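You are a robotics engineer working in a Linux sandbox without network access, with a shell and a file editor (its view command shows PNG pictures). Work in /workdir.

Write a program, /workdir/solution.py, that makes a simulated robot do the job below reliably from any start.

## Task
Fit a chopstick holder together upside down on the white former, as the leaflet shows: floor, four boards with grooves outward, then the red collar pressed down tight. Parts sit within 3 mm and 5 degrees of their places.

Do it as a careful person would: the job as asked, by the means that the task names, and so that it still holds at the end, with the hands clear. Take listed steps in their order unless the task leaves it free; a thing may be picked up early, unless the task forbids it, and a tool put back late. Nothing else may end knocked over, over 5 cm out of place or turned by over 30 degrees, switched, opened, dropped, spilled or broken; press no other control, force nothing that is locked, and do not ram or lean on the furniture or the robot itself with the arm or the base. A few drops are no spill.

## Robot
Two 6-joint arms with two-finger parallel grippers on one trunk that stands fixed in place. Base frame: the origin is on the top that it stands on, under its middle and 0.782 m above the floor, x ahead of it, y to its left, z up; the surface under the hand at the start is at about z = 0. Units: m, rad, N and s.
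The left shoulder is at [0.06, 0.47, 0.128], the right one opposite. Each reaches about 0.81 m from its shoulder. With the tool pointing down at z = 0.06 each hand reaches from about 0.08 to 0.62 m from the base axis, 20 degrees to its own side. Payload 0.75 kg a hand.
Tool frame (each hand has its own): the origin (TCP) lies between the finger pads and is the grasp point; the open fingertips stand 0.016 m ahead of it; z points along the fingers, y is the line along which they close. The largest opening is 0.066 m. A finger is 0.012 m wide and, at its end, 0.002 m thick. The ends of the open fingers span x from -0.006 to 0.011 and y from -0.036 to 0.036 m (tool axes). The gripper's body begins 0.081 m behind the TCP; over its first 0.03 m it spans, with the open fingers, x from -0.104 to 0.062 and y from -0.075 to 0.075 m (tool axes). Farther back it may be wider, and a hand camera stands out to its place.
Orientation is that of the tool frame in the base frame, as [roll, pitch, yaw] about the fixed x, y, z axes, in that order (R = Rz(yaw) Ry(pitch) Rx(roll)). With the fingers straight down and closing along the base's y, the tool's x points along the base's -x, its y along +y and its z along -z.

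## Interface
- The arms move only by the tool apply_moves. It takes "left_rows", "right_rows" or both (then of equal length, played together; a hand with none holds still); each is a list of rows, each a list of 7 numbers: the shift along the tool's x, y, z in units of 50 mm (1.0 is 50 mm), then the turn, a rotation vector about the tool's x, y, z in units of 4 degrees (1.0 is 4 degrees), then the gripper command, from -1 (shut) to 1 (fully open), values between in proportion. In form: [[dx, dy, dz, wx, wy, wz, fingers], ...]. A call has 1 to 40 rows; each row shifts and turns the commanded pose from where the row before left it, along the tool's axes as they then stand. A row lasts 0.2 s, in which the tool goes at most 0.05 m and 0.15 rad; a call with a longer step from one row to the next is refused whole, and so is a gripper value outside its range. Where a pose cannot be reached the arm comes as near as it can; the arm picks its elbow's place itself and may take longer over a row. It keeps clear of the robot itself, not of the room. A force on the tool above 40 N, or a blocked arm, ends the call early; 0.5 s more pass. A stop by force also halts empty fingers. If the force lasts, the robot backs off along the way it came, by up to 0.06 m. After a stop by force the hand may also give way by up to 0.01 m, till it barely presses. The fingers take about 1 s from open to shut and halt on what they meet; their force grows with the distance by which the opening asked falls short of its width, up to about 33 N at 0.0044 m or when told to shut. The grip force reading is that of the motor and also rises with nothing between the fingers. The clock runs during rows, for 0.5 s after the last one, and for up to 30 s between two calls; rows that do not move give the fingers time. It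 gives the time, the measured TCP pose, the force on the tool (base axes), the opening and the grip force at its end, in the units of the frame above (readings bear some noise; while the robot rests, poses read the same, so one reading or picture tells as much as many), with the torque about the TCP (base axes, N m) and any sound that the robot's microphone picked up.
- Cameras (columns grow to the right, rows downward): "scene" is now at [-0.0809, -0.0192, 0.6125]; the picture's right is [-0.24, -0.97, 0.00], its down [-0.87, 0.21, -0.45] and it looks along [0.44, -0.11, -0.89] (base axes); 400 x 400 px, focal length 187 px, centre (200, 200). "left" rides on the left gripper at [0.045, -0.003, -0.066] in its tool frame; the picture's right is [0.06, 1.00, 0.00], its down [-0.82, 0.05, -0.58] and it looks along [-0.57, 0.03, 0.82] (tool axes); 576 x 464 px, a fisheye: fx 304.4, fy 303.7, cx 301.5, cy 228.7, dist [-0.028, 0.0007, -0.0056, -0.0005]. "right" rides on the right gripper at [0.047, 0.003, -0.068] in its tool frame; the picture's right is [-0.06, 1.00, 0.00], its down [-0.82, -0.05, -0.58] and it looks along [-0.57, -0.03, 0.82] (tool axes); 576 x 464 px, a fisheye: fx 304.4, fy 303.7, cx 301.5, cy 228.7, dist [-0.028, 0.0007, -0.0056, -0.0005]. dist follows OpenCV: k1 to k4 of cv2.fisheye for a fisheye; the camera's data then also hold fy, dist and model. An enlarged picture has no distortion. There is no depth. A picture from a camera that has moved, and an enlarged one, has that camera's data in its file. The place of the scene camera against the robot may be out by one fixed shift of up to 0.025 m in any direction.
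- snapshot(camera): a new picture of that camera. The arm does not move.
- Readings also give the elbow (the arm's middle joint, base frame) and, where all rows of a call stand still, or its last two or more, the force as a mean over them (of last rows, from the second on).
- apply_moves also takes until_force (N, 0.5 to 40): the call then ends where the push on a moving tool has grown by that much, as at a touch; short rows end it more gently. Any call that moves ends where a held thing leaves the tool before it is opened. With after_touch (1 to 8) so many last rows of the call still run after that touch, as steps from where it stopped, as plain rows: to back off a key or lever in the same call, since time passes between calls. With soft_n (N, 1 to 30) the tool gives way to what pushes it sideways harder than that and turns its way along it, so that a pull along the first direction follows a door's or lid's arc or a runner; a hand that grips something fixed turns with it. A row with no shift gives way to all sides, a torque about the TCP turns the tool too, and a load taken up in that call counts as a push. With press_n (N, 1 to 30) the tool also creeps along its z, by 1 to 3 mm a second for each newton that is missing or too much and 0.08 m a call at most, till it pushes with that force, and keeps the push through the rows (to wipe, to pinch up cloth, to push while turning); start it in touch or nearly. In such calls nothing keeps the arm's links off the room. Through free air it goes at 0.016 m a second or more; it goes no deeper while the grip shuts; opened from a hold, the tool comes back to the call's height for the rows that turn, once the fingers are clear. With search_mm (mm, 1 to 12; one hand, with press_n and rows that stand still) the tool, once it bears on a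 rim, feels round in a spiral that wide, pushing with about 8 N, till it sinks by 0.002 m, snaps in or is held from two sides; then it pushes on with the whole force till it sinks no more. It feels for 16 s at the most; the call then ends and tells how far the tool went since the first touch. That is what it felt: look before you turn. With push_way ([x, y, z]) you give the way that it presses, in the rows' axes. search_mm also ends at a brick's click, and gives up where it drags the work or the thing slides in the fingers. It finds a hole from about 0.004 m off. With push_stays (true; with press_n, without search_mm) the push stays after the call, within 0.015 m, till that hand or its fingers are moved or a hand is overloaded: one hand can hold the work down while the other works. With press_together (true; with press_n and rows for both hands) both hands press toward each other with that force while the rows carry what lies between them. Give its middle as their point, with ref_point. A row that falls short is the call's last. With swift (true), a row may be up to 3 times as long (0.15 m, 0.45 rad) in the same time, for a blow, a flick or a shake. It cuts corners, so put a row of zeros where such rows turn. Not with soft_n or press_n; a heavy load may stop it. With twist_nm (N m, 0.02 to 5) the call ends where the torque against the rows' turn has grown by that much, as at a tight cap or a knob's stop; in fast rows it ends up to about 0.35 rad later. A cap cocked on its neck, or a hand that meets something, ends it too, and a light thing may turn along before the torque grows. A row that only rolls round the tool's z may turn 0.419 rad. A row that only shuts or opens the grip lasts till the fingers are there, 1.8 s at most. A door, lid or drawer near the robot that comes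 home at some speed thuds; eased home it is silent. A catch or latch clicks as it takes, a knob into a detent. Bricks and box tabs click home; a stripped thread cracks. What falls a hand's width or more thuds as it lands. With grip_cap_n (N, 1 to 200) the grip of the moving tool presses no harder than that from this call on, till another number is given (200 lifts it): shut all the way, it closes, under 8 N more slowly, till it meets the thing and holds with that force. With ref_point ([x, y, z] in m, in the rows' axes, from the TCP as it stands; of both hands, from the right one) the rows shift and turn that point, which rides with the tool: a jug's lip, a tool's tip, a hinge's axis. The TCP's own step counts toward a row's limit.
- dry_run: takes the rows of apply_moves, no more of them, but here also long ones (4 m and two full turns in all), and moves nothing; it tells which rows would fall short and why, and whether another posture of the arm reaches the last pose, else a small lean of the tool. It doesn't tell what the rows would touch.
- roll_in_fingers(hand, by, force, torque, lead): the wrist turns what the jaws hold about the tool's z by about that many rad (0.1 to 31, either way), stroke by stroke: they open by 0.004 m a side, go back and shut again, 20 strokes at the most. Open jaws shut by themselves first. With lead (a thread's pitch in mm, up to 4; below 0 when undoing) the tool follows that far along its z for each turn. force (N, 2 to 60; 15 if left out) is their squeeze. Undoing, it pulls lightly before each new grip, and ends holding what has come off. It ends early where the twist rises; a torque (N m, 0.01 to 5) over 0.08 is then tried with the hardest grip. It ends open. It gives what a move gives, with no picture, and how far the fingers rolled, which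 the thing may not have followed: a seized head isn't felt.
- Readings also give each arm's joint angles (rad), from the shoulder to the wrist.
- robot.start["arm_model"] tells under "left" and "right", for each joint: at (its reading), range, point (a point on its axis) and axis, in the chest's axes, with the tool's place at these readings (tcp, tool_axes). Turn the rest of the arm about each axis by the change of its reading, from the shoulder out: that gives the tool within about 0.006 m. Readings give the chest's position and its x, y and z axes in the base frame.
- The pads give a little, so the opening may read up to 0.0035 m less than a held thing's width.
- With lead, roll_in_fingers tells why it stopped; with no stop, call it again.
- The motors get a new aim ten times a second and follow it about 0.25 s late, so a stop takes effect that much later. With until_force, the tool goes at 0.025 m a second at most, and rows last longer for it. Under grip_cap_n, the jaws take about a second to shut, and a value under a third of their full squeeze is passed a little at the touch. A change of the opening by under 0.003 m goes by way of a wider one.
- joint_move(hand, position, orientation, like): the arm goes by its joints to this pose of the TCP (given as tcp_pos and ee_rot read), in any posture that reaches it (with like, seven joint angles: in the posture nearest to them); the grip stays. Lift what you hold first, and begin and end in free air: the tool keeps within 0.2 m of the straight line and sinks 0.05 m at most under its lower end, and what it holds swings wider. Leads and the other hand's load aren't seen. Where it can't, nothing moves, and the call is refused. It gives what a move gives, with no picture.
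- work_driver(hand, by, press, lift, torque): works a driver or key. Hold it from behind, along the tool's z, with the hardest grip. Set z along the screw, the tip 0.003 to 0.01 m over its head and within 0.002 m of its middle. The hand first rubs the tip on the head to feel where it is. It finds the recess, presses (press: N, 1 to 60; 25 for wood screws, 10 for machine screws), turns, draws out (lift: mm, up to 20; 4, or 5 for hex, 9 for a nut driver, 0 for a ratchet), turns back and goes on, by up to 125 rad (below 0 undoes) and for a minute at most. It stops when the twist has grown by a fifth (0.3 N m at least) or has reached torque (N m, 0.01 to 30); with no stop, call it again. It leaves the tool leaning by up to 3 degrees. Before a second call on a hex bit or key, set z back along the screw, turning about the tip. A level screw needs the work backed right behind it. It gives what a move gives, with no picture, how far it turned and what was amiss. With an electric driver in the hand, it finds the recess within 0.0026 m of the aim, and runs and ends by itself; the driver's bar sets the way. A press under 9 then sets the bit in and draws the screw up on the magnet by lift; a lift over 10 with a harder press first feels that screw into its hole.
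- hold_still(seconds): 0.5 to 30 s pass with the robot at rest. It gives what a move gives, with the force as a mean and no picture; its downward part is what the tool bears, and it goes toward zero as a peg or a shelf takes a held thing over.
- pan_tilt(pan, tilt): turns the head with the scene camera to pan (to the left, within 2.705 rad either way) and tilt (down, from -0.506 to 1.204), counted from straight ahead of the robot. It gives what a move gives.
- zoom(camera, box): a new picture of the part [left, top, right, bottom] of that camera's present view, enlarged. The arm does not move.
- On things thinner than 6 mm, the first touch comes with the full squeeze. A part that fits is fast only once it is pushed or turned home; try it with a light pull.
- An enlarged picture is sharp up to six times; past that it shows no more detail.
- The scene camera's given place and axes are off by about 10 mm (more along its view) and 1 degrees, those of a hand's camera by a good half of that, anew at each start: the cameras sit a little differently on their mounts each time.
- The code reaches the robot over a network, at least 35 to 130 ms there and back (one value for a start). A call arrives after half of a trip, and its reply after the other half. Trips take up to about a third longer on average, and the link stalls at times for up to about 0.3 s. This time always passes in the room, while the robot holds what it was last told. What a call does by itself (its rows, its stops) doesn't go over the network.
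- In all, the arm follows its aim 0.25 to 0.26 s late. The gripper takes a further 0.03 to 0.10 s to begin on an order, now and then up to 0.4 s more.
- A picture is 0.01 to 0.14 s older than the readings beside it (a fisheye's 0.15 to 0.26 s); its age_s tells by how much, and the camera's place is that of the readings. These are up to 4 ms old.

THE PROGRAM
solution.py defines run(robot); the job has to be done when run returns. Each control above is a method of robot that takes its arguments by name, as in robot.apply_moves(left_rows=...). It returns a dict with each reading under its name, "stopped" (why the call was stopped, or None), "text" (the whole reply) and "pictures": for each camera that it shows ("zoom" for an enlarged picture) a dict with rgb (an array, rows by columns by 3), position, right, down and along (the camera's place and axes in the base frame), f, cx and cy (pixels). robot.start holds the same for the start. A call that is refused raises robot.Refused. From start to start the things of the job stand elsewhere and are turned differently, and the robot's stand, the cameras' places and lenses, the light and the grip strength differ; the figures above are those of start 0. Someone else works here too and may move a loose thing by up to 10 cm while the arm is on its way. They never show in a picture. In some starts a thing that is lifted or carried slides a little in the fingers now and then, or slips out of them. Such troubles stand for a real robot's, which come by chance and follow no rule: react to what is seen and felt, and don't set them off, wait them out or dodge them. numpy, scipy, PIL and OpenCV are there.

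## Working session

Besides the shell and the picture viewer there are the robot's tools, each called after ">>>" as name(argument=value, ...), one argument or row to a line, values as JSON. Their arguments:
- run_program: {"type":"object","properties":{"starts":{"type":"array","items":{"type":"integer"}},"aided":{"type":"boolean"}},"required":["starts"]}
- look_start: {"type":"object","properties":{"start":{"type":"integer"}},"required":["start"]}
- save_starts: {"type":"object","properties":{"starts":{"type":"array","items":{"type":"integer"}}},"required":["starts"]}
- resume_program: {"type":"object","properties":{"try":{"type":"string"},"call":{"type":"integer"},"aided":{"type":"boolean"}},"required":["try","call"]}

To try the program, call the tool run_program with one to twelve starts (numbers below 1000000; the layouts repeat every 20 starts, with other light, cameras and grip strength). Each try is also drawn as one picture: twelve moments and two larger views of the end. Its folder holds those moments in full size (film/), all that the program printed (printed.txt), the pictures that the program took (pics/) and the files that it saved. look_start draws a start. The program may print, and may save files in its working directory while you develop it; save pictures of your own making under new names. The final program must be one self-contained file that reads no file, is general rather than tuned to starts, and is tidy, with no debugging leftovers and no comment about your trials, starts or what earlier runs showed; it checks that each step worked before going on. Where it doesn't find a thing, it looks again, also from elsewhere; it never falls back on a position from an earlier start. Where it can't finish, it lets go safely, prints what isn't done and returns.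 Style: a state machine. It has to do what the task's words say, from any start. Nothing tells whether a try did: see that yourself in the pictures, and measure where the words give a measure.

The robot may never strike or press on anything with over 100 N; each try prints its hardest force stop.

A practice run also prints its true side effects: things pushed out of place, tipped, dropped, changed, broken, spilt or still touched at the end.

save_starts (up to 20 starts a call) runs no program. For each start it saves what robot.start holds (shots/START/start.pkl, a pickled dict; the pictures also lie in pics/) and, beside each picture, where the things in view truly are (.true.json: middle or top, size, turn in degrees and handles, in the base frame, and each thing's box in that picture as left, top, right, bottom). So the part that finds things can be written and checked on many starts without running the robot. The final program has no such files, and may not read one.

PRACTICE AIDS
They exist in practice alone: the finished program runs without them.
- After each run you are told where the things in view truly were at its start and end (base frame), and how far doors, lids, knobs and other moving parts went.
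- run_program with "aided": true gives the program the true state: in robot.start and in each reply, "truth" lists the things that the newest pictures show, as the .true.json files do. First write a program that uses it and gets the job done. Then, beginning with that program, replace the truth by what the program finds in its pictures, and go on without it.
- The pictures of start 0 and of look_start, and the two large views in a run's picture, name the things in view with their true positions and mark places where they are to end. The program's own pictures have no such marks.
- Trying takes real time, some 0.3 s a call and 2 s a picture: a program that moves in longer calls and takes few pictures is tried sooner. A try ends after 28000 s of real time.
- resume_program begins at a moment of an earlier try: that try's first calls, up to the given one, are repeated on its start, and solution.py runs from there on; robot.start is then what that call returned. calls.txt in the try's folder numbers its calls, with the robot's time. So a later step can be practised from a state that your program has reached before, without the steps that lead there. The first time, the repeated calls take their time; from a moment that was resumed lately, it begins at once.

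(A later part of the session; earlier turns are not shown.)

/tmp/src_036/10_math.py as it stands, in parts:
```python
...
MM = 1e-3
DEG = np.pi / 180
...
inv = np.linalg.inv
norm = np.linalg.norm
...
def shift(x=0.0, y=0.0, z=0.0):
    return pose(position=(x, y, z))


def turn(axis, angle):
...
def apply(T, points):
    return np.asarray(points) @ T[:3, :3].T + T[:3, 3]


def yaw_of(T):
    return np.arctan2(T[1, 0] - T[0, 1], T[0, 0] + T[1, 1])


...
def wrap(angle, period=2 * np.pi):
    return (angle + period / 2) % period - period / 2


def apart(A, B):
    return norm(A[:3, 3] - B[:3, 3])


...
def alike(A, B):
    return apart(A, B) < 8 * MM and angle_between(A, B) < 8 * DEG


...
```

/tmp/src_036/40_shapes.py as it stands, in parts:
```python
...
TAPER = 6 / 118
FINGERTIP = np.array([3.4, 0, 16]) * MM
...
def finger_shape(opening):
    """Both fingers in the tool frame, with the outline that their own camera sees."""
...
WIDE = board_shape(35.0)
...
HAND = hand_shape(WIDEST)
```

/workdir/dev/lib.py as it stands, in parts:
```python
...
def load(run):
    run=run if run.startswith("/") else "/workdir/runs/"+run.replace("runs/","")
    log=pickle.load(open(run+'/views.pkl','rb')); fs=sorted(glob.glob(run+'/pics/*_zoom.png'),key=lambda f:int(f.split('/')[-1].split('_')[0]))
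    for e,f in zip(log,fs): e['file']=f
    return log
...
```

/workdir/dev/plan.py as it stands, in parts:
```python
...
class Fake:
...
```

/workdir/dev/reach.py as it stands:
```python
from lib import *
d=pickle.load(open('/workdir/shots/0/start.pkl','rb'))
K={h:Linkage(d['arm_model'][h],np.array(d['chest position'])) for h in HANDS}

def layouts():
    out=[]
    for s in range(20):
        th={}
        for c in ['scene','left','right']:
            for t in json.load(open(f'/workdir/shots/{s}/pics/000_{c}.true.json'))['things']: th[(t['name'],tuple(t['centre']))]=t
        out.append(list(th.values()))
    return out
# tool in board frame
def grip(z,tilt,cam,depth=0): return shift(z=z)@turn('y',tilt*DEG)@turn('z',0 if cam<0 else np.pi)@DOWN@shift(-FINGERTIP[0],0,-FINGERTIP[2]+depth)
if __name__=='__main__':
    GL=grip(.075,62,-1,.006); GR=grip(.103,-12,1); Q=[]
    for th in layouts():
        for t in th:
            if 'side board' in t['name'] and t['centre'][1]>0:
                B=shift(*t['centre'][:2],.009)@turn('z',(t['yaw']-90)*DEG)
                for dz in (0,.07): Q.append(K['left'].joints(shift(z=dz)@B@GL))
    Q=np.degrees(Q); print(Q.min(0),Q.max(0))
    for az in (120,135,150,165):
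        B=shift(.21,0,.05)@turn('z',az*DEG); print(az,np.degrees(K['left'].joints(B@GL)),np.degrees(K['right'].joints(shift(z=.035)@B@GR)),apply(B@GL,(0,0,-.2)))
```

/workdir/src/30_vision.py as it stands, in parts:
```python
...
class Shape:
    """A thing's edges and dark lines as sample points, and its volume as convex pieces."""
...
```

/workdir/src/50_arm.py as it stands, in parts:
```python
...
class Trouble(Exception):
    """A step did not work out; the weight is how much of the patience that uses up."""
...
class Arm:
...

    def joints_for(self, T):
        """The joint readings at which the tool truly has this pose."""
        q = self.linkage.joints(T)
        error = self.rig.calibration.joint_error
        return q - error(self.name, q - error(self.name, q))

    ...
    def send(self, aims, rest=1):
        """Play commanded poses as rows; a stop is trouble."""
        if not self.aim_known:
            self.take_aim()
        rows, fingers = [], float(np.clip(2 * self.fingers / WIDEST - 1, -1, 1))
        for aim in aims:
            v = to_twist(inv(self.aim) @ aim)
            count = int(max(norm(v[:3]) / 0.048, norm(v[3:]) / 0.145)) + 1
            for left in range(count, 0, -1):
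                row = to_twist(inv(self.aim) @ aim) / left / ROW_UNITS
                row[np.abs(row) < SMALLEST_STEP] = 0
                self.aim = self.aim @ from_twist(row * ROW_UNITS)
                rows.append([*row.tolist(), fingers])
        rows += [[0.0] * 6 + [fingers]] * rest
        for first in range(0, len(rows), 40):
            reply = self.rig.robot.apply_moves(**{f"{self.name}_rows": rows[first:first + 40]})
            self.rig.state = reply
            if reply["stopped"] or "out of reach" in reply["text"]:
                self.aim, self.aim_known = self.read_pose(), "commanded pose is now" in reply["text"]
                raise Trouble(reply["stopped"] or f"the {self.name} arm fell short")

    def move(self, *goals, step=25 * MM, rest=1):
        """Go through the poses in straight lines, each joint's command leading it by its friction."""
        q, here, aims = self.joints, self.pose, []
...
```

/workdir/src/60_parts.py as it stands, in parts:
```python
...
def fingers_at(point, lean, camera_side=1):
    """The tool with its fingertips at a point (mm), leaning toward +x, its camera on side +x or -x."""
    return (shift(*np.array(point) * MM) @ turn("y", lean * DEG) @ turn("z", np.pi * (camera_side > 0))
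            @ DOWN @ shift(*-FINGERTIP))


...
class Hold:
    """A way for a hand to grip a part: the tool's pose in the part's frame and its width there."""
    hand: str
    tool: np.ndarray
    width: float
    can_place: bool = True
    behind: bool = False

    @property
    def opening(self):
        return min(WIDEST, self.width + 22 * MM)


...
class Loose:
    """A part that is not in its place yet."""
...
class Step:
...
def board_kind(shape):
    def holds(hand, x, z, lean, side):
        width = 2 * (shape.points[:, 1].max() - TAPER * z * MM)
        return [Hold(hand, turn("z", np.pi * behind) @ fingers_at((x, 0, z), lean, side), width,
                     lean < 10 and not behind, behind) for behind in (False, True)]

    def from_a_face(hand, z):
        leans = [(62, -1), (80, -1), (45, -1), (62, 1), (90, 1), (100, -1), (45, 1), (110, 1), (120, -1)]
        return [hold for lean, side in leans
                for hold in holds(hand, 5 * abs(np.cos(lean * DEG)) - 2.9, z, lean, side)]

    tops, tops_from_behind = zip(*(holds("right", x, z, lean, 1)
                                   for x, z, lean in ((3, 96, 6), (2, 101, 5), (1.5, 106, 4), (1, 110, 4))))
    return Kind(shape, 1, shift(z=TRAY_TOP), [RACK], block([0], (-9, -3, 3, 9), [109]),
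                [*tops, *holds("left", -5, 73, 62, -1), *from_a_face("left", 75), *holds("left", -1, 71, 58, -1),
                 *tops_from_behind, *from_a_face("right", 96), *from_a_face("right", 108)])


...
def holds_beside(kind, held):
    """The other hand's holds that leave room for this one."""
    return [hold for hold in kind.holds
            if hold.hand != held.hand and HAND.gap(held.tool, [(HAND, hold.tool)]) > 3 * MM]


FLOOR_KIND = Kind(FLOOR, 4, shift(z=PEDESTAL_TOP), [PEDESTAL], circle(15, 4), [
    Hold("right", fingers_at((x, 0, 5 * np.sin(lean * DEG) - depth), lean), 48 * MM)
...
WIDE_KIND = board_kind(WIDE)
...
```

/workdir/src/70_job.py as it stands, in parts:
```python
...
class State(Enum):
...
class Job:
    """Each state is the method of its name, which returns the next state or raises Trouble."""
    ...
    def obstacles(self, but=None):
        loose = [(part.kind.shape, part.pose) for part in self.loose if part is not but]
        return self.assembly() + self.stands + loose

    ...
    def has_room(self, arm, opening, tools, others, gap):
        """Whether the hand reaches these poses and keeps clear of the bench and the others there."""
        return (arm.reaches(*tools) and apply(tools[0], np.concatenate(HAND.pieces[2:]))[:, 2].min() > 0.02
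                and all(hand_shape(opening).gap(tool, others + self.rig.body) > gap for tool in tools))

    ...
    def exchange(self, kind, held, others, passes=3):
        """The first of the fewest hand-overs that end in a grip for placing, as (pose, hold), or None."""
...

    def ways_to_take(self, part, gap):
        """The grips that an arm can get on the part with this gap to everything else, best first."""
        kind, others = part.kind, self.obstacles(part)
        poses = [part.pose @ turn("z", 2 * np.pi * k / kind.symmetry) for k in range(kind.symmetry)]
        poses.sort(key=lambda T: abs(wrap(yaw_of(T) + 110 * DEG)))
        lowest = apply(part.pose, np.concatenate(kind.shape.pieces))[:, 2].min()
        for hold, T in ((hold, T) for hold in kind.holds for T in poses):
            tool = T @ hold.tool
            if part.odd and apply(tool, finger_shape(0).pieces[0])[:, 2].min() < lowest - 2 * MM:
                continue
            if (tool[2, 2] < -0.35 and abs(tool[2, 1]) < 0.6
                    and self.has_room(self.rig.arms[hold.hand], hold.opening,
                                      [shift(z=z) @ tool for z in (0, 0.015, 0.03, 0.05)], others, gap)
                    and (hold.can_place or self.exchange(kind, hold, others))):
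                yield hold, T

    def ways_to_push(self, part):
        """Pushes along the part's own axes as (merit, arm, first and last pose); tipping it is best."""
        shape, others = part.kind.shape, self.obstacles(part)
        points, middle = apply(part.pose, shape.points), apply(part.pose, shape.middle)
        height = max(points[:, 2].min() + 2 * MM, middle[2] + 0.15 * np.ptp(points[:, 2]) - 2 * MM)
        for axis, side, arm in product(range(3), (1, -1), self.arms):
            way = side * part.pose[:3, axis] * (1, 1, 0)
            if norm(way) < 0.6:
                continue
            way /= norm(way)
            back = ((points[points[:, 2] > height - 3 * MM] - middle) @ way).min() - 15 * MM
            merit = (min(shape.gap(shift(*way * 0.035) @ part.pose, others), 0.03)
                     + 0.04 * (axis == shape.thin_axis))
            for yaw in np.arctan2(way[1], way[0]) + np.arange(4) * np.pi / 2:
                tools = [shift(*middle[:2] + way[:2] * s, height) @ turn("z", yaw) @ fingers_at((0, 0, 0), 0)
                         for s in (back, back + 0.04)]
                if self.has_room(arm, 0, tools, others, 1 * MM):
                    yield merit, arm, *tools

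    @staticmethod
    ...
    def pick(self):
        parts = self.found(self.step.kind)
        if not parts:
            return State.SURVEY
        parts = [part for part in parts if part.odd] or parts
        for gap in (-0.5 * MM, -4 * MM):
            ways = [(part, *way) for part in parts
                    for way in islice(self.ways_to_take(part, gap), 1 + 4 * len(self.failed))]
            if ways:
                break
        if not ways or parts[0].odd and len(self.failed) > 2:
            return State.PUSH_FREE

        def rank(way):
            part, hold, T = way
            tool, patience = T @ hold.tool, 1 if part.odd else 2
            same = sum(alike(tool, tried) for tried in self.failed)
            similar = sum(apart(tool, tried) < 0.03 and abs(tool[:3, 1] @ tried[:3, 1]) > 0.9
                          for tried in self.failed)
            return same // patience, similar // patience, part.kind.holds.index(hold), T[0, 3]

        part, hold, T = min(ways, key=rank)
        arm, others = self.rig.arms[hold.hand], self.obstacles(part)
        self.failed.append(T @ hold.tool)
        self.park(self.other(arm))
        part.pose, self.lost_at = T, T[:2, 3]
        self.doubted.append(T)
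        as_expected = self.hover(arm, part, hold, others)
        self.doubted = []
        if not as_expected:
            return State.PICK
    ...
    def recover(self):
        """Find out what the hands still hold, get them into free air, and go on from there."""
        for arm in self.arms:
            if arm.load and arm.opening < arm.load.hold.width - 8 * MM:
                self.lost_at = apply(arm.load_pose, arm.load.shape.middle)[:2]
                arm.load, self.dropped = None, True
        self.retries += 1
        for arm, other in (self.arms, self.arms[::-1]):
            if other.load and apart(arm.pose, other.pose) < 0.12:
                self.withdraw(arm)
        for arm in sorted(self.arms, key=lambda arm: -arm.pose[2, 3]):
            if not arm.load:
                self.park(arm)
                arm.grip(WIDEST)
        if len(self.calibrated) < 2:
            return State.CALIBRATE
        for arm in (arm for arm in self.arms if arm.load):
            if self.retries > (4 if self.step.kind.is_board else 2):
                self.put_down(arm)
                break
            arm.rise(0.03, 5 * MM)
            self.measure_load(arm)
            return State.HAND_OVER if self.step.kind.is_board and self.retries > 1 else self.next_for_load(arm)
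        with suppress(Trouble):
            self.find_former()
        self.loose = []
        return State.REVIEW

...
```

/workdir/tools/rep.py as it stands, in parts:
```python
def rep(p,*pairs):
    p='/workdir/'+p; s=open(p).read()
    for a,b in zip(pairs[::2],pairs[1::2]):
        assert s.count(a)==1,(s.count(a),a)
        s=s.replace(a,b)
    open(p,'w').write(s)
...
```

```bash
cd /workdir; cat dev/mkres.py; echo ------; cat dev/hooks.py; echo ------; cat dev/inject.py; echo -----; cat dev/lib.py; echo ----; cat dev/feas.py; cat tools/build.sh; grep -A12 "parts board" shots/700/pics/*scene.true.json | tr -d ' \n' | cut -c1-900
```

```text
"""mkres.py RUN PIC : stub that restores the calibration of a run, with all parts on the former -> /tmp/res.py"""
import sys,pickle
e=pickle.load(open('/workdir/runs/%s/views.pkl'%sys.argv[1],'rb'))[int(sys.argv[2])]
open('/tmp/res.py','w').write(f'''

def _restore(self):
    c=self.rig.calibration; self.rig.tag='resume'
    c.mounts={{k:np.array(v) for k,v in { {k:v.tolist() for k,v in e['mounts'].items()} }.items()}}
    c.x=np.array({e['x'].tolist()}); self.former=self.former_seen=np.array({e['former'].tolist()})
    self.calibrated=set(self.arms)
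    for s in self.steps: s.seen=s.seat
    return State.GAUGE_COLLAR
Job.calibrate=_restore
_ri=Rig.__init__
def _ri2(self,robot):
    for c in ('left','right','scene'): robot.start['pictures'].update(robot.snapshot(camera=c)['pictures'])
    _ri(self,robot)
Rig.__init__=_ri2
''')
------


# ---- development hooks
import pickle as _pk, time as _tm
np.set_printoptions(suppress=True, linewidth=200, precision=2)
_LOG=[]; _MOVES=[]; _TRUTH=[]
def sh(T):
    v=to_twist(T); return '['+' '.join('%.1f'%a for a in v[:3]*1e3)+' | '+' '.join('%.1f'%a for a in np.degrees(v[3:]))+']'
def _name(shape):
    return next((k for k,v in globals().items() if v is shape),'fingers')
_look=Rig.look
def _look2(self,camera,*a,**k):
    v=_look(self,camera,*a,**k); v.n=len(_LOG)
    _LOG.append(dict(truth=_TRUTH[-1],cam=camera,call=self.robot._n,f=v.f,cx=v.centre[0]+.5,cy=v.centre[1]+.5,pose=v.pose.copy(),joints=v.joints,fits=[],tag=getattr(self,'tag',''),x=self.calibration.x.copy(),mounts=self.calibration.mounts,former=self.calibration.former,
       state={k:w for k,w in self.state.items() if k not in('pictures','text')}))
    return v
Rig.look=_look2
_find=View.find
def _find2(self,shape,expected,sigma,others=(),pivot=None,**k):
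    f=_find(self,shape,expected,sigma,others,pivot,**k)
    _LOG[self.n]['fits'].append(dict(shape=_name(shape),expected=expected,sigma=sigma,others=[(_name(s),T) for s,T in others],pivot=pivot,pose=self.pose.copy(),in_camera=f.in_camera,support=f.support,information=f.information,mask=np.packbits(self.masked)))
    print('    . pic',self.n,self.camera,_name(shape),'sup %.2f'%f.support,'d',sh(inv(expected)@f.pose))
    return f
View.find=_find2
_send=Arm.send
def _send2(self,*a,**k):
    q0=self.joints; a0=self.linkage.joints(self.aim)
    try: r=_send(self,*a,**k)
    except Trouble:
        print('    ! call',self.rig.robot._n,self.name,'at',sh(self.pose),[l for l in self.rig.state['text'].split('\n') if not l.startswith(('t:','left_','right_','chest','head'))]); raise
    st=self.rig.state
    if self.rig.tag=='press_collar': print('    press z %.1f aim %.1f'%(apply(self.pose,FINGERTIP)[2]*1e3,(self.aim[2,3]-self.read_pose()[2,3])*1e3),self.reading('ft_force'),self.opening)
    _MOVES.append(dict(hand=self.name,call=self.rig.robot._n,q0=q0,a0=a0,aims=np.array([self.linkage.joints(T) for T in a[0]]),a1=self.linkage.joints(self.aim),q1=self.joints,force=self.reading('ft_force'),opening=self.opening,tag=getattr(self.rig,'tag','')))
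    extra=[l for l in st['text'].split('\n') if not any(l.startswith(w) for w in('t:','left_','right_','chest','head','left joints','right joints','stops so far'))]
    if r or extra: print('    ! call',self.rig.robot._n,self.name,r,extra)
    return r
Arm.send=_send2
_settle=Arm.settle
def _settle2(self,goal,points=(FINGERTIP,),*a,**k):
    n=self.rig.robot._n; o=self.off(goal,points); r=_settle(self,goal,points,*a,**k)
    print('    ~ settle',self.name,'%.1f -> %.1f in %d'%(o*1e3,self.off(goal,points)*1e3,self.rig.robot._n-n),'call',self.rig.robot._n); return r
Arm.settle=_settle2
_grip=Arm.grip
def _grip2(self,*a,**k):
    T=self.pose; r=_grip(self,*a,**k)
    print('    # grip',self.name,'%.1f'%(self.opening*1e3),'F',self.reading('grasp_force'),'moved',sh(inv(T)@self.pose),'call',self.rig.robot._n); return r
Arm.grip=_grip2
def _wrap_state(name):
    f=getattr(Job,name)
    def g(self):
        self.rig.tag=name; print('>>',name,self.step.name if self.step else '','call',self.rig.robot._n,'pic',len(_LOG),'t',self.rig.state['t'])
        try: return f(self)
        finally:
            if name=='review': print('   REVIEW',' '.join('[%.1f %.1f %.1f|%.1f %.1f %.1f]'%(*(s.miss[:3]*1e3),*np.degrees(s.miss[3:])) for s in self.steps if s.seen is not None))
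            if name=='gauge_collar': print('   GAUGE centre %.2f'%(apply(self.collar.seen,COLLAR.middle)[2]*1e3),np.degrees(self.collar.miss[3:]),[t.get('centre') for t in _TRUTH[-1] if 'collar' in t['name']])
            if name=='survey': print('   LOOSE',[(_name(p.kind.shape),sh(p.pose),bool(p.odd)) for p in self.loose])
    setattr(Job,name,g)
for _s in State:
    _wrap_state(_s.name.lower())
_ml=Job.measure_load
def _ml2(self,arm,*a):
    A=arm.load.in_hand; _ml(self,arm,*a); B=arm.load.in_hand
    d=apply(inv(B),FINGERTIP)-apply(inv(A),FINGERTIP); r=to_twist(inv(A)@B)[3:]
    if norm(d)>2.5e-3 or norm(r)>2.5*DEG: print('   SLID',_name(arm.load.shape),'pic',len(_LOG)-1,d*1e3,np.degrees(r),'tips now',apply(inv(B),FINGERTIP)*1e3)
Job.measure_load=_ml2
_loc=Job.locate
def _loc2(self,arm):
    F=_loc(self,arm); print('    = held vs seat',sh(inv(F@self.step.seat)@arm.load_pose),arm.reading('ft_force')); return F
Job.locate=_loc2
_run=run
def run(robot):
    t=_tm.process_time()
    z=robot.zoom
    def zoom(**k):
        r=z(**k); _TRUTH.append(r.get('truth') or []); return r
    robot.zoom=zoom
    import sys; sys.stdout=open('out.txt','w',buffering=1)
    try: _run(robot)
    finally:
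        _pk.dump(_LOG,open('views.pkl','wb')); _pk.dump(_MOVES,open('moves.pkl','wb')); print('cpu %.0f s, %d pictures'%(_tm.process_time()-t,len(_LOG)))
------


# ---- fault injection: drop each part once
_send3=Arm.send; _INJ=dict(rng=None,left=None,done=set(),job=None)
_pick=Job.pick
def _pick2(self):
    _INJ['job']=self
    if _INJ['rng'] is None: _INJ['rng']=np.random.default_rng(int(abs(self.rig.calibration.mounts['scene'][:3,3]).sum()*1e7))
    r=_INJ['rng']
    if self.step.name not in _INJ['done'] and _INJ['left'] is None:
        _INJ['done'].add(self.step.name)
        far={'floor':.35,'collar':.55,'right narrow board':.3}.get(self.step.name,.7)
        _INJ['left']=r.uniform(.02,.045) if r.random()<.4 else r.uniform(.045,far)
        if r.random()<.3: _INJ['left']=None
    return _pick(self)
Job.pick=_pick2
def _send4(self,aims,*a,**k):
    job=_INJ['job']
    if self.load and _INJ['left'] is not None and self.fingers==0 and sum(bool(x.load) for x in job.arms)==1:
        P=self.aim
        for i,T in enumerate(aims):
            _INJ['left']-=apart(P,T) if i else 0; P=T
            if _INJ['left']<0:
                _INJ['left']=None; _send3(self,aims[:i+1],0)
                print('INJECT',job.step.name,self.rig.tag,self.name,sh(self.load_pose),'call',self.rig.robot._n,'pic',len(_LOG))
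                self.fingers=min(WIDEST,self.opening+.005); _send3(self,aims[i+1:i+2],2); _send3(self,[shift(z=z)@self.aim for z in (.01,.02,.03,.04)],2); self.fingers=0; _send3(self,[],2)
                raise Trouble('injected drop')
    return _send3(self,aims,*a,**k)
Arm.send=_send4
MOST_TROUBLES=60
_recover=Job.recover
def _recover2(self):
    n=self.step.name if self.step else 'end'; _INJ[n]=_INJ.get(n,0)+1
    return State.FINISH if _INJ[n]>6 else _recover(self)
Job.recover=_recover2
_survey=Job.survey
def _survey2(self):
    try: return _survey(self)
    except Trouble as t:
        print('Trouble (dev stop)',t)
        if t.weight>1: return State.FINISH
        raise
Job.survey=_survey2
-----
import sys,glob,pickle,time,json
sys.path[:0]=['/workdir/tools']
from vl import mont
for _f in sorted(glob.glob('/workdir/src/[0-9]*.py')): exec(compile(open(_f).read(),_f,'exec'))
np.set_printoptions(suppress=True,linewidth=200,precision=2)
def sh(T):
    v=to_twist(T); return ' '.join('%7.2f'%a for a in np.r_[v[:3]*1e3,np.degrees(v[3:])])
def camT(p):
    R=np.c_[p['right'],p['down'],p['along']]; u,_,v=np.linalg.svd(R); return pose(u@v,p['position'])
def toolT(st,h): return pose(Rotation.from_euler('xyz',st[h+'_ee_rot']).as_matrix(),st[h+'_tcp_pos'])
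def draw(view,shape,Tc,others=(),im=None,s=2,col=(0,255,0),most=200):
    if im is None: im=cv2.resize(view.rgb,None,fx=s,fy=s,interpolation=cv2.INTER_CUBIC)
    u=view.pixels(apply(Tc,shape.points[view.visible(shape,Tc,others,most)]))
    for q in u: cv2.circle(im,tuple(int(x) for x in np.round(((q+.5)*s-.5)*8)),8*s,col,-1,cv2.LINE_AA,3)
    return im
def fit_geometry(build,g,views,Ts,fixed=(),reaches=(8,6,5,4,3,3,2),extra=None):
    """build(**g mm) -> (edges, lines, pieces)"""
    names=[k for k in g if k not in fixed]; g=dict(g)
    for r in reaches:
        S=Shape(*build(**g)); E=np.array(list(build(**g)[0])+list(build(**g)[1]),float)
        s=norm(S.points-E[S.owner,0],axis=1)/norm(E[S.owner,1]-E[S.owner,0],axis=1)
        dP=[]
        for k in names:
            b=build(**{**g,k:g[k]+1e-3}); d=(np.array(list(b[0])+list(b[1]),float)-E)/1e-3
            dP.append(d[S.owner,0]*(1-s[:,None])+d[S.owner,1]*s[:,None])
        dP=np.array(dP); A=[];y=[];w=[]
        for i,(v,T) in enumerate(zip(views,Ts)):
            idx=v.visible(S,T,(),500); u,n,_=v.normals(T,S.points[idx],S.ways[idx]); o,c=v.edge_offsets(u,n,S.dark[idx],r)
            J=v.jacobian(T,S.points[idx],n); a=np.zeros((len(idx),len(names)+6*len(views)))
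            a[:,:len(names)]=np.einsum('kij,ij->ik',dP[:,idx],J[:,:3]); a[:,len(names)+6*i:len(names)+6*i+6]=J*[1e-3,1e-3,1e-3,.02,.02,.02]
            A.append(a);y.append(o);w.append(np.clip(c/.025-.4,0,1))
        A=np.vstack(A);y=np.concatenate(y);w=np.concatenate(w); x=np.zeros(A.shape[1])
        for _ in range(10):
            W=w/(1+((y-A@x)/(r/3))**2); x=np.linalg.solve(A.T@(A*W[:,None])+np.eye(len(x))*.3,A.T@(W*y))
        for k,d in zip(names,x): g[k]+=d
        Ts=[T@from_twist(x[len(names)+6*i:len(names)+6*i+6]*[1e-3,1e-3,1e-3,.02,.02,.02]) for i,T in enumerate(Ts)]
    print({k:round(float(v),2) for k,v in g.items()},'med',np.median(abs(y-A@x)[w>.5]).round(2))
    return g,Ts
from PIL import Image
def load(run):
    run=run if run.startswith("/") else "/workdir/runs/"+run.replace("runs/","")
    log=pickle.load(open(run+'/views.pkl','rb')); fs=sorted(glob.glob(run+'/pics/*_zoom.png'),key=lambda f:int(f.split('/')[-1].split('_')[0]))
    for e,f in zip(log,fs): e['file']=f
    return log
def view_of(e):
    rgb=np.array(Image.open(e['file']).convert('RGB')) if 'png' not in e else cv2.imdecode(e['png'],1)
    return View(dict(rgb=rgb,f=e['f'],cx=e['cx'],cy=e['cy']),e['pose'],e['cam'],e['joints'])
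----
"""how often a dropped part can be gripped (synthetic poses)"""
from plan import *
rng=np.random.default_rng(0)
def state(L,k):
    j=job_for(L)
    if j.former is None: return None,None
    uniq=[]
    for p in j.loose:
        if all(apart(p.pose,q.pose)>.01 for q in uniq): uniq.append(p)
    j.loose=uniq
    for step in j.steps[:k+1]:
        ps=sorted(j.found(step.kind),key=lambda p:(p.pose[1,3]>-.1,p.pose[0,3]))
        if not ps: return None,None
        p=ps[0]; j.loose.remove(p)
        if step is not j.steps[k]: step.seen=step.seat
    return j,p
def sample(j,p,mode):
    shape=p.kind.shape; a=p.pose[:3,3]*(1,1,0); F=j.former[:3,3]
    for _ in range(200):
        if mode=='near': c=a+np.r_[rng.normal(size=2)*.045,0]
        else:
            mid=np.array([.21,0,0]) if p.kind.is_board and a[1]>0 else (a+F)/2; s=rng.random()*2
            c=(a+(mid-a)*s if s<1 else mid+(F-mid)*(s-1))+np.r_[rng.normal(size=2)*(.06 if p.kind.is_board else .025),0]
        R=turn('z',rng.random()*6.283)@(turn('y',rng.choice([-1,1])*np.pi/2) if p.kind.is_board else np.eye(4))
        R=from_twist(np.r_[0,0,0,rng.normal(size=2)*.08,0])@R
        T=shift(*c)@R@shift(*-shape.middle); T=shift(z=.006-apply(T,shape.points)[:,2].min())@T
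        if shape.gap(T,j.obstacles())>-.003: return T
if __name__=='__main__':
  Ls=layouts()
  for k in eval(sys.argv[1]):
    for mode in ('near','way'):
        res=[]; t0=time.time()
        for L in Ls*int(sys.argv[2]):
            j,p=state(L,k)
            if j is None: continue
            T=sample(j,p,mode)
            if T is None: continue
            q=Loose(p.kind,T,True); j.loose.append(q)
            w=next(j.ways_to_take(q,-4e-3),None)
            res.append('%s%d'%(w[0].hand[0],p.kind.holds.index(w[0])) if w else 'P' if next(j.ways_to_push(q),None) else 'X')
        print(k,mode,'%d/%d'%(sum(r not in 'PX' for r in res),len(res)),' '.join(res),'%.0fs'%(time.time()-t0),flush=True)
#!/bin/bash
# build.sh [extra files...]  -> solution.py
cd /workdir; cat src/[0-9]*.py "$@" > solution.py; python3 -m py_compile solution.py && wc -l solution.py
{"time_s":0.0,"things":[{"name":"narrowsideboard","centre":[0.251,0.103,0.068],"size":[0.059,0.006,0.118],"yaw":-87.0,"tilt":0,"foot_top_z":[0.009,0.127],"box":[109,200,139,222]},{"name":"narrowsideboard","centre":[0.369,-0.331,0.068],"size":[0.059,0.006,0.118],"yaw":-94.0,"tilt":0,"foot_top_z":[0.009,0.127],"box":[235,139,254,163]},{"name":"widesideboard","centre":[0.411,0.112,0.068],"size":[0.07,0.006,0.118],"yaw":-87.0,"tilt":0,"foot_top_z":[0.009,0.127],"box":[100,158,131,182]},{"name":"widesideboard","centre":[0.331,0.108,0.068],"size":[0.07,0.006,0.118],"yaw":-87.0,"tilt":0,"foot_top_z":[0.009,0.127],"box":[103,177,135,202]},{"name":"floorpiece","centre":[0.282,0.01,0.028],"size":[0.048,0.048,0.005],"yaw":-87.0,"tilt":0,"foot_top_z":[0.025,0.03],"box":[148,195,165,212]},{"name":"clampingcollar","centre":[0.262,-0.324,0.018],"size":[0.149,0.089,0.018],"yaw":4.0,"tilt":0,"foot_top_z"
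```

```bash
cd /workdir; cat src/10_math.py; sed -n 1,110p src/30_vision.py
```

```text
"""Fits a chopstick holder together on its former: floor, four boards, collar.

Things are found by fitting edge models to enlarged pictures. Both arms are first calibrated on the
former. The right hand puts every part in its place; the left hand passes it the boards that it
cannot reach. Class Job is the state machine.
"""
from contextlib import suppress
from dataclasses import dataclass, replace
from enum import Enum, auto
from functools import cache
from itertools import chain, islice, product

import cv2
import numpy as np
from scipy.spatial import ConvexHull
from scipy.spatial.transform import Rotation

MM = 1e-3
DEG = np.pi / 180
UP = np.array([0, 0, 1])
HANDS = ("left", "right")
inv = np.linalg.inv
norm = np.linalg.norm


# ---------------------------------------------------------------- poses (4 x 4 matrices)

def pose(rotation=None, position=(0, 0, 0)):
    T = np.eye(4)
    if rotation is not None:
        T[:3, :3] = rotation
    T[:3, 3] = position
    return T


def shift(x=0.0, y=0.0, z=0.0):
    return pose(position=(x, y, z))


def turn(axis, angle):
    i, j = {"x": (1, 2), "y": (2, 0), "z": (0, 1)}[axis]
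    T = np.eye(4)
    T[i, i] = T[j, j] = np.cos(angle)
    T[j, i] = np.sin(angle)
    T[i, j] = -T[j, i]
    return T


def from_twist(v):
    return pose(cv2.Rodrigues(np.array(v[3:], float))[0], v[:3])


def to_twist(T):
    return np.r_[T[:3, 3], Rotation.from_matrix(T[:3, :3]).as_rotvec()]


def apply(T, points):
    return np.asarray(points) @ T[:3, :3].T + T[:3, 3]


def yaw_of(T):
    return np.arctan2(T[1, 0] - T[0, 1], T[0, 0] + T[1, 1])


def tilt_of(T):
    return np.arccos(np.clip(T[2, 2], -1, 1))


def wrap(angle, period=2 * np.pi):
    return (angle + period / 2) % period - period / 2


def apart(A, B):
    return norm(A[:3, 3] - B[:3, 3])


def angle_between(A, B):
    return np.arccos(np.clip(((A[:3, :3] * B[:3, :3]).sum() - 1) / 2, -1, 1))


def alike(A, B):
    return apart(A, B) < 8 * MM and angle_between(A, B) < 8 * DEG


def spread(mm, degrees):
    """Standard deviations of a pose along and about its own axes."""
    return np.r_[np.ones(3) * mm * MM, np.ones(3) * degrees * DEG]


# ---------------------------------------------------------------- fitting edge models to pictures

def half_spaces(corners):
    return np.unique(np.round(ConvexHull(corners).equations, 8), axis=0)


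class Shape:
    """A thing's edges and dark lines as sample points, and its volume as convex pieces."""

    def __init__(self, edges, lines=(), pieces=(), spacing=2 * MM):
        points, ways, dark, owner = [], [], [], []
        for k, (a, b) in enumerate(np.array(list(edges) + list(lines), float)):
            count = max(1, round(norm(b - a) / spacing))
            for s in (np.arange(count) + 0.5) / count:
                points.append(a + s * (b - a))
                ways.append((b - a) / count)
                dark.append(k >= len(edges))
                owner.append(k)
        self.points, self.ways = np.array(points), np.array(ways)
        self.dark, self.owner = np.array(dark), np.array(owner)
        self.pieces = [np.array(p, float) for p in pieces]
        self.planes = [half_spaces(p) for p in self.pieces]
        self.middle = (self.points.min(0) + self.points.max(0)) / 2
        self.thin_axis = np.ptp(self.points, axis=0).argmin()
        self.area = np.sort(np.ptp(self.points, axis=0))[1:].prod()

    def hides(self, points, eye, margin=-0.2 * MM):
        """Which of the points (in this shape's frame) the shape covers, seen from the eye."""
        hidden = np.zeros(len(points), bool)
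        for planes in self.planes:
            a = points @ planes[:, :3].T + planes[:, 3] - margin
            b = planes[:, :3] @ eye + planes[:, 3] - margin
            t = a / np.where(a == b, 1e-12, a - b)
            enter = np.where((a > 0) & (b <= 0), t, 0).max(1)
            leave = np.where((a <= 0) & (b > 0), t, 1).min(1)
            hidden |= ~((a > 0) & (b > 0)).any(1) & (enter < leave)
        return hidden

    def distance(self, points):
        """About how near the nearest of the points (in this shape's frame) comes; below 0 inside."""
        return min((planes[:, :3] @ points.T + planes[:, 3:]).max(0).min() for planes in self.planes)

    def gap(self, T, others):
        """The room between this shape, at this pose, and the nearest of the (shape, pose) pairs."""
        return min(min(self.distance(apply(inv(T) @ P, other.points)),
                       other.distance(apply(inv(P) @ T, self.points))) for other, P in others)


class Fit:
    """Where a shape was found: its pose, the share of its edges that match, and the pose's weight."""

    def __init__(self, view, in_camera, support, information, shown):
        self.view, self.in_camera = view, in_camera
        self.support, self.information, self.shown = support, information, shown

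    @property
    def pose(self):
        return self.view.pose @ self.in_camera


def best(fits):
    return max(fits, key=lambda fit: fit.support)


class View:
    """A pinhole picture with the camera's pose and colour cast."""

    BINS = 8

    def __init__(self, picture, camera_pose, camera="scene", joints=None, cast=1.0):
        self.camera, self.joints, self.cast = camera, joints, cast
        self.rgb = np.asarray(picture["rgb"], np.uint8)
        self.f = picture["f"]
        self.centre = np.array([picture["cx"], picture["cy"]]) - 0.5
        self.pose = camera_pose
        self.size = np.array(self.rgb.shape[1::-1])
        self.smooth = cv2.GaussianBlur(self.rgb.astype(np.float32), (0, 0), 1.0)
        blacked_out = cv2.blur(self.smooth.max(2), (25, 25)) < 7
        self.masked = cv2.dilate(blacked_out.astype(np.uint8), np.ones((45, 45)))
        self._edges = None
        self._maps = {}

    def pixels(self, in_camera):
        return in_camera[..., :2] / np.maximum(in_camera[..., 2:], 1e-3) * self.f + self.centre

    def project(self, points):
        return self.pixels(apply(inv(self.pose), points))

    def on_level(self, pixels, z):
        """The points at height z that the pixels show."""
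        pixels = np.atleast_2d(pixels)
        rays = np.c_[(pixels - self.centre) / self.f, np.ones(len(pixels))] @ self.pose[:3, :3].T
        return self.pose[:3, 3] + rays * (z - self.pose[2, 3]) / np.minimum(rays[:, 2:], -1e-3)

    def mask(self, corners, margin=5):
        """Leave out the part of the picture that a convex body covers."""
        hull = cv2.convexHull(np.clip(self.project(corners), -3e4, 3e4).astype(np.int32))
        cv2.fillConvexPoly(self.masked, hull, 1)
        cv2.polylines(self.masked, [hull], True, 1, 2 * margin)
        self._edges, self._maps = None, {}

    def free(self, pixels):
        inside = ((pixels > 4) & (pixels < self.size - 5)).all(-1)
        u = np.clip(pixels, 0, self.size - 1).astype(int)
        return inside & (self.masked[u[..., 1], u[..., 0]] == 0)

    def colours(self, points):
        """Red, green and blue at these points, without the camera's cast."""
```

```bash
cd /workdir; cat dev/plan.py; python3 - <<'E'
import json,numpy as np
for s in range(700,720):
    t=json.load(open([f for f in __import__('glob').glob(f'shots/{s}/pics/*scene.true.json')][0]))['things']
    tr=[x for x in t if 'parts board' in x['name']]
    fo=[x for x in t if 'former' in x['name']]
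    out=[]
    for r in tr:
        a=np.radians(r['yaw']); R=np.array([[np.cos(a),np.sin(a)],[-np.sin(a),np.cos(a)]])
        rel=[(x['name'][:4],(R@(np.array(x['centre'][:2])-r['centre'][:2])*1e3).round().tolist(),x['yaw']-r['yaw']) for x in t if ('side board' in x['name'] or 'floor' in x['name']) and np.linalg.norm(np.array(x['centre'][:2])-r['centre'][:2])<.16]
        out.append((r['centre'],r['size'],r['yaw'],rel))
    print(s,[ (f['centre'][:2],f['yaw']) for f in fo][:1])
    if s<704:
      for o in out: print('    ',o)
    else: print('    ',[(o[0][:2],o[2]) for o in out])
E
```

```text
"""offline Job with true layouts"""
from reach import *
class Fake:
    Refused=KeyError
    def __init__(s): s.start=d
def job_for(L):
    j=Job(Fake()); j.calibrated=set(j.arms)
    for t in L:
        c=t['centre']; yaw=t['turn']*DEG if 'turn' in t else next(v for k,v in t.items() if 'yaw' in k or 'turn' in k)*DEG if any('yaw' in k or 'turn' in k for k in t) else 0
        if t['name']=='gluing former': j.former=shift(c[0],c[1])@turn('z',yaw+np.pi/2)
        if 'side board' in t['name']:
            T=shift(c[0],c[1],.009)@turn('z',yaw-np.pi/2); j.loose.append(Loose(NARROW_KIND if 'narrow' in t['name'] else WIDE_KIND,T,False)); j.stands.append((RACK,T))
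        if t['name']=='floor piece': j.loose.append(Loose(FLOOR_KIND,shift(c[0],c[1],.025)@turn('z',yaw),False)); j.stands+=FLOOR_KIND.stands_at(j.loose[-1].pose)
        if 'collar' in t['name']: j.loose.append(Loose(COLLAR_KIND,shift(c[0],c[1],.009)@turn('z',yaw),False))
    return j
if __name__=='__main__':
  for s,L in enumerate(layouts()):
    j=job_for(L); out=[]; t0=time.time()
    if j.former is None: print(s,'no former'); continue
    for step in j.steps:
        parts=sorted([p for p in j.loose if p.kind is step.kind],key=lambda p:p.pose[1,3])
        ways=[(p,*w) for p in parts for w in islice(j.ways_to_take(p,-5e-4),1)]
        if not ways: out.append('NONE(%d)'%len(parts)); step.seen=step.seat; continue
        p,h,T=ways[0]; j.loose.remove(p); o=f'{h.hand[0]}{step.kind.holds.index(h)}'
        if not h.can_place:
            S,h2=j.exchange(step.kind,h,j.obstacles()); o+='@%d'%next((i for i,P in enumerate(HAND_OVER_STAGES) if alike(P@turn('z',np.pi*h.behind),S)),-1)
        out.append(o); step.seen=step.seat
    print(s,j.former[:2,3],out,'%.1fs'%(time.time()-t0))
700 [([0.325, -0.15], -90.0)]
     ([0.329, 0.062, 0.014], [0.21, 0.24, 0.027], -87.0, [('narr', [-45.0, -76.0], 0.0), ('wide', [-46.0, 85.0], 0.0), ('wide', [-46.0, 4.0], 0.0), ('floo', [49.0, -50.0], 0.0)])
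     ([0.283, -0.361, 0.014], [0.21, 0.24, 0.027], -94.0, [('narr', [-36.0, 84.0], 0.0)])
701 [([0.325, -0.15], -90.0)]
     ([0.333, 0.052, 0.014], [0.21, 0.24, 0.027], -89.0, [('narr', [-45.0, -75.0], 0.0), ('wide', [-45.0, 85.0], 0.0), ('wide', [-45.0, 5.0], 0.0), ('floo', [50.0, -50.0], 0.0)])
     ([0.276, -0.355, 0.014], [0.21, 0.24, 0.027], -86.0, [('narr', [-35.0, 84.0], 0.0)])
702 [([0.325, -0.15], -90.0)]
     ([0.31, 0.055, 0.014], [0.21, 0.24, 0.027], -84.0, [('narr', [-45.0, -76.0], 0.0), ('wide', [-44.0, 84.0], 0.0), ('wide', [-45.0, 5.0], 0.0), ('floo', [50.0, -51.0], 0.0)])
     ([0.3, -0.372, 0.014], [0.21, 0.24, 0.027], -92.0, [('narr', [-35.0, 84.0], 0.0)])
703 [([0.325, -0.05], -90.0)]
     ([0.291, 0.146, 0.014], [0.21, 0.24, 0.027], -86.0, [('narr', [-44.0, -75.0], 0.0), ('wide', [-45.0, 84.0], 0.0), ('wide', [-45.0, 5.0], 0.0), ('floo', [51.0, -50.0], 0.0)])
     ([0.299, -0.277, 0.014], [0.21, 0.24, 0.027], -83.0, [('narr', [-35.0, 85.0], 0.0)])
704 [([0.325, -0.15], -90.0)]
     [([0.345, -0.35], -90.0), ([0.334, 0.054], -85.0)]
705 [([0.275, -0.1], -90.0)]
     [([0.262, 0.119], -87.0), ([0.261, -0.312], -93.0)]
706 [([0.325, -0.05], -90.0)]
     [([0.298, 0.162], -93.0), ([0.312, -0.279], -93.0)]
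707 []
     [([0.305, -0.289], -79.0)]
708 [([0.275, -0.1], -90.0)]
     [([0.255, 0.127], -91.0), ([0.294, -0.324], -93.0)]
709 [([0.325, -0.05], -90.0)]
     [([0.336, 0.154], -89.0), ([0.348, -0.257], -89.0)]
710 [([0.325, -0.15], -90.0)]
     [([0.318, 0.061], -88.0), ([0.339, -0.361], -94.0)]
711 [([0.325, -0.15], -90.0)]
     [([0.343, 0.074], -88.0), ([0.319, -0.362], -86.0)]
712 [([0.275, -0.1], -90.0)]
     [([0.29, 0.126], -90.0), ([0.271, -0.331], -89.0)]
713 [([0.325, -0.15], -90.0)]
     [([0.355, 0.066], -95.0), ([0.346, -0.347], -92.0)]
714 [([0.275, -0.1], -90.0)]
     []
715 [([0.325, -0.1], -90.0)]
     [([0.334, 0.101], -89.0), ([0.289, -0.327], -88.0)]
716 [([0.325, -0.15], -90.0)]
     [([0.319, 0.04], -88.0), ([0.335, -0.368], -90.0)]
717 [([0.325, -0.15], -90.0)]
     [([0.381, 0.059], -86.0), ([0.316, -0.374], -93.0)]
718 [([0.275, -0.1], -90.0)]
     [([0.307, 0.112], -93.0)]
719 [([0.325, -0.2], -90.0)]
     [([0.377, 0.003], -93.0), ([0.343, -0.398], -87.0)]
```

```bash
cd /workdir; rm -rf /tmp/src_042; cp -r src /tmp/src_042
cat > /tmp/e1.py <<'E'
import sys; sys.path.insert(0,'/workdir/tools')
from rep import rep
rep('/workdir/src/50_arm.py',
'''    def joints_for(self, T):''',
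'''    @property
    def has_lost_load(self):
        return self.load and self.opening < self.load.hold.width / 2

    def joints_for(self, T):''',
'''        """Play commanded poses as rows; a stop is trouble."""''',
'''        """Play commanded poses as rows; a stop or a lost load is trouble."""''',
'''                raise Trouble(reply["stopped"] or f"the {self.name} arm fell short")
''',
'''                raise Trouble(reply["stopped"] or f"the {self.name} arm fell short")
            if self.has_lost_load:
                raise Trouble(f"the part has slipped out of the {self.name} hand")
''')
rep('/workdir/src/60_parts.py',
'''    def holds(hand, x, z, lean, side):
        width = 2 * (shape.points[:, 1].max() - TAPER * z * MM)
        return [Hold(hand, turn("z", np.pi * behind) @ fingers_at((x, 0, z), lean, side), width,
                     lean < 10 and not behind, behind) for behind in (False, True)]

    def from_a_face(hand, z):
        leans = [(62, -1), (80, -1), (45, -1), (62, 1), (90, 1), (100, -1), (45, 1), (110, 1), (120, -1)]
        return [hold for lean, side in leans
                for hold in holds(hand, 5 * abs(np.cos(lean * DEG)) - 2.9, z, lean, side)]
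''',
'''    def holds(hand, x, z, lean, side, leg=0):
        edge = shape.points[:, 1].max() / MM - TAPER * z
        y, width = (leg * (edge + 14) / 2, edge - 14) if leg else (0, 2 * edge)
        return [Hold(hand, turn("z", np.pi * behind) @ fingers_at((x, y, z), lean, side), width * MM,
                     lean < 10 and not behind, behind, bool(leg)) for behind in (False, True)]

    def depth(lean):
        return 5 * abs(np.cos(lean * DEG)) - 2.9

    def from_a_face(hand, z):
        leans = [(62, -1), (80, -1), (45, -1), (62, 1), (90, 1), (100, -1), (45, 1), (110, 1), (120, -1)]
        return [hold for lean, side in leans for hold in holds(hand, depth(lean), z, lean, side)]

    def by_a_leg(hand):
        return [hold for (lean, z), side, leg in product(((78, 115.5), (90, 117), (64, 114.5)), (-1, 1), (-1, 1))
                for hold in holds(hand, depth(lean), z, lean, side, leg)]
''',
'''*from_a_face("right", 96), *from_a_face("right", 108)])''',
'''*from_a_face("right", 96), *from_a_face("right", 108),
                 *by_a_leg("right"), *by_a_leg("left")])''',
'''    behind: bool = False

''','''    behind: bool = False
    by_leg: bool = False

''',
'''            if hold.hand != held.hand and HAND.gap''','''            if hold.hand != held.hand and not hold.by_leg and HAND.gap''')
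rep('/workdir/src/70_job.py',
'''            if arm.load and arm.opening < arm.load.hold.width - 8 * MM:
''','''            if arm.has_lost_load:
''',
'''    def ways_to_take(self, part, gap):
        """The grips that an arm can get on the part with this gap to everything else, best first."""
        kind, others = part.kind, self.obstacles(part)
        poses = [part.pose @ turn("z", 2 * np.pi * k / kind.symmetry) for k in range(kind.symmetry)]
        poses.sort(key=lambda T: abs(wrap(yaw_of(T) + 110 * DEG)))
        lowest = apply(part.pose, np.concatenate(kind.shape.pieces))[:, 2].min()
        for hold, T in ((hold, T) for hold in kind.holds for T in poses):
            tool = T @ hold.tool
            if part.odd and apply(tool, finger_shape(0).pieces[0])[:, 2].min() < lowest - 2 * MM:
                continue
            if (tool[2, 2] < -0.35 and abs(tool[2, 1]) < 0.6
                    and self.has_room(self.rig.arms[hold.hand], hold.opening,
                                      [shift(z=z) @ tool for z in (0, 0.015, 0.03, 0.05)], others, gap)
                    and (hold.can_place or self.exchange(kind, hold, others))):
                yield hold, T
''',
'''    def can_take(self, part, hold, T, gap):
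        """Whether an arm can get this grip on the part, with this gap to everything else, and go on from it."""
        kind, others, tool = part.kind, self.obstacles(part), T @ hold.tool
        lowest = apply(T, np.concatenate(kind.shape.pieces))[:, 2].min()
        if part.odd and apply(tool, finger_shape(0).pieces[0])[:, 2].min() < lowest - 2 * MM:
            return False
        return (tool[2, 2] < -0.35 and abs(tool[2, 1]) < 0.6
                and self.has_room(self.rig.arms[hold.hand], hold.opening,
                                  [shift(z=z) @ tool for z in (0, 0.015, 0.03, 0.05)], others, gap)
                and (hold.can_place or self.exchange(kind, hold, others)))

    def failures(self, part, hold, T):
        """How much speaks against a grip: the failures of the same one, and those of any like it."""
        tool, patience = T @ hold.tool, 1 if part.odd else 2
        offsets = [inv(tried) @ tool for tried in self.failed]
        similar = sum(norm(M[:3, 3]) < 0.03 and abs(M[1, 3]) < 0.015 and abs(M[1, 1]) > 0.9 for M in offsets)
        return sum(alike(tool, tried) for tried in self.failed) // patience, similar // patience

    def way_to_take(self, parts):
        """The best grip that can be had on one of these parts, as (part, hold, pose), or None."""
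        def rank(way):
            part, hold, T, gap = way
            return (self.failures(part, hold, T), hold.by_leg, -gap, kind.holds.index(hold), T[0, 3],
                    abs(wrap(yaw_of(T) + 110 * DEG)))

        kind = parts[0].kind
        ways = [(part, hold, part.pose @ turn("z", 2 * np.pi * k / kind.symmetry), gap * MM)
                for part, hold, k, gap in product(parts, kind.holds, range(kind.symmetry), (-0.5, -4))]
        return next((way[:3] for way in sorted(ways, key=rank) if self.can_take(*way)), None)
''',
'''            for yaw in np.arctan2(way[1], way[0]) + np.arange(4) * np.pi / 2:
                tools = [shift(*middle[:2] + way[:2] * s, height) @ turn("z", yaw) @ fingers_at((0, 0, 0), 0)
                         for s in (back, back + 0.04)]
                if self.has_room(arm, 0, tools, others, 1 * MM):
                    yield merit, arm, *tools
''',
'''            for lean, yaw in product((0, 25, -25), np.arctan2(way[1], way[0]) + np.arange(4) * np.pi / 2):
                tools = [shift(*middle[:2] + way[:2] * s, height) @ turn("z", yaw)
                         @ fingers_at((0, 0, 1.5 * bool(lean)), lean) for s in (back, back + 0.04)]
                if self.has_room(arm, 0, tools, others, 1 * MM):
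                    yield merit, arm, *tools
                    break
''',
'''        for gap in (-0.5 * MM, -4 * MM):
            ways = [(part, *way) for part in parts
                    for way in islice(self.ways_to_take(part, gap), 1 + 4 * len(self.failed))]
            if ways:
                break
        if not ways or parts[0].odd and len(self.failed) > 2:
            return State.PUSH_FREE

        def rank(way):
            part, hold, T = way
            tool, patience = T @ hold.tool, 1 if part.odd else 2
            same = sum(alike(tool, tried) for tried in self.failed)
            similar = sum(apart(tool, tried) < 0.03 and abs(tool[:3, 1] @ tried[:3, 1]) > 0.9
                          for tried in self.failed)
            return same // patience, similar // patience, part.kind.holds.index(hold), T[0, 3]

        part, hold, T = min(ways, key=rank)
''',
'''        way = self.way_to_take(parts)
        hopeless = way and parts[0].odd and len(self.failed) > 1 and any(self.failures(*way))
        if not way or hopeless and any(self.ways_to_push(parts[0])):
            return State.PUSH_FREE
        part, hold, T = way
''')
E
python3 /tmp/e1.py; grep "LOOSE" runs/042_start777/out.txt | tail -3; cat > dev/t777.py <<'E'
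from plan import *
log=load('042_start777'); e=log[111]
j=Job(Fake()); j.calibrated=set(j.arms); j.rig.calibration.x=e['x']; j.rig.calibration.mounts=e['mounts']; j.former=e['former']
for s in j.steps[:4]: s.seen=s.seat
f=e['fits'][0]; T=f['pose']@f['in_camera']
j.stands=[(globals()[n],P) for n,P in f['others'] if n in('RACK','PEDESTAL')]
p=Loose(WIDE_KIND,T,True); j.loose=[p]
for k in range(5):
    t=time.time(); w=j.way_to_take([p]); h=w[1]
    print(k,h.hand,WIDE_KIND.holds.index(h),h.by_leg,j.failures(*w),apply(h.tool,FINGERTIP)*1e3,apply(T@h.tool,FINGERTIP)*1e3,'%.1fs'%(time.time()-t))
    j.failed.append(T@h.tool)
t=time.time()
for m,a,b,c in j.ways_to_push(p): print(m,a.name,apply(b,FINGERTIP)*1e3,apply(c,FINGERTIP)*1e3,b[:3,2])
print(time.time()-t)
body=Shape([WIDE.pieces[0][[2,1]],WIDE.pieces[0][[6,5]]],pieces=WIDE.pieces[:1],spacing=.5e-3)
for h in WIDE_KIND.holds:
    if h.by_leg and h.hand=='right' and not h.behind and h.tool[1,3]>0:
        print(apply(h.tool,FINGERTIP)*1e3,h.tool[:3,2],h.tool[:3,0],'gap %.1f'%(1e3*finger_shape(h.opening).gap(h.tool,[(body,np.eye(4))])), [(x.hand) for x in (j.exchange(WIDE_KIND,h,j.obstacles(p)) or [])[1:]])
for h in WIDE_KIND.holds:
    if h.by_leg and h.hand=='left' and h.tool[1,3]>0:
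        t=time.time(); x=j.exchange(WIDE_KIND,h,j.obstacles(p)); print(h.behind,x and WIDE_KIND.holds.index(x[1]),'%.1f'%(time.time()-t))
E
cd dev; python3 t777.py
```

```text
   LOOSE [('COLLAR', '[212.5 -380.1 11.4 | -0.1 -0.0 121.4]', False), ('WIDE', '[254.4 -226.0 10.9 | -123.2 23.0 -119.7]', True)]
   LOOSE [('COLLAR', '[212.5 -380.1 11.5 | -0.1 -0.1 121.4]', False), ('WIDE', '[254.5 -226.0 11.3 | -123.4 23.0 -119.5]', True)]
   LOOSE [('COLLAR', '[212.5 -380.1 11.5 | -0.1 -0.0 121.4]', False), ('WIDE', '[254.3 -225.9 11.1 | -123.2 22.8 -120.1]', True)]Traceback (most recent call last):
  File "/tmp/e1.py", line 3, in <module>
    rep('/workdir/src/50_arm.py',
    ~~~^^^^^^^^^^^^^^^^^^^^^^^^^^
    '''    def joints_for(self, T):''',
    ^^^^^^^^^^^^^^^^^^^^^^^^^^^^^^^^^^^
    ...<11 lines>...
                    raise Trouble(f"the part has slipped out of the {self.name} hand")
                    ^^^^^^^^^^^^^^^^^^^^^^^^^^^^^^^^^^^^^^^^^^^^^^^^^^^^^^^^^^^^^^^^^^
    ''')
    ^^^^
  File "/workdir/tools/rep.py", line 2, in rep
    p='/workdir/'+p; s=open(p).read()
                       ~~~~^^^
FileNotFoundError: [Errno 2] No such file or directory: '/workdir//workdir/src/50_arm.py'
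Traceback (most recent call last):
  File "/workdir/dev/t777.py", line 9, in <module>
    t=time.time(); w=j.way_to_take([p]); h=w[1]
                     ^^^^^^^^^^^^^
AttributeError: 'Job' object has no attribute 'way_to_take'. Did you mean: 'ways_to_take'?
```

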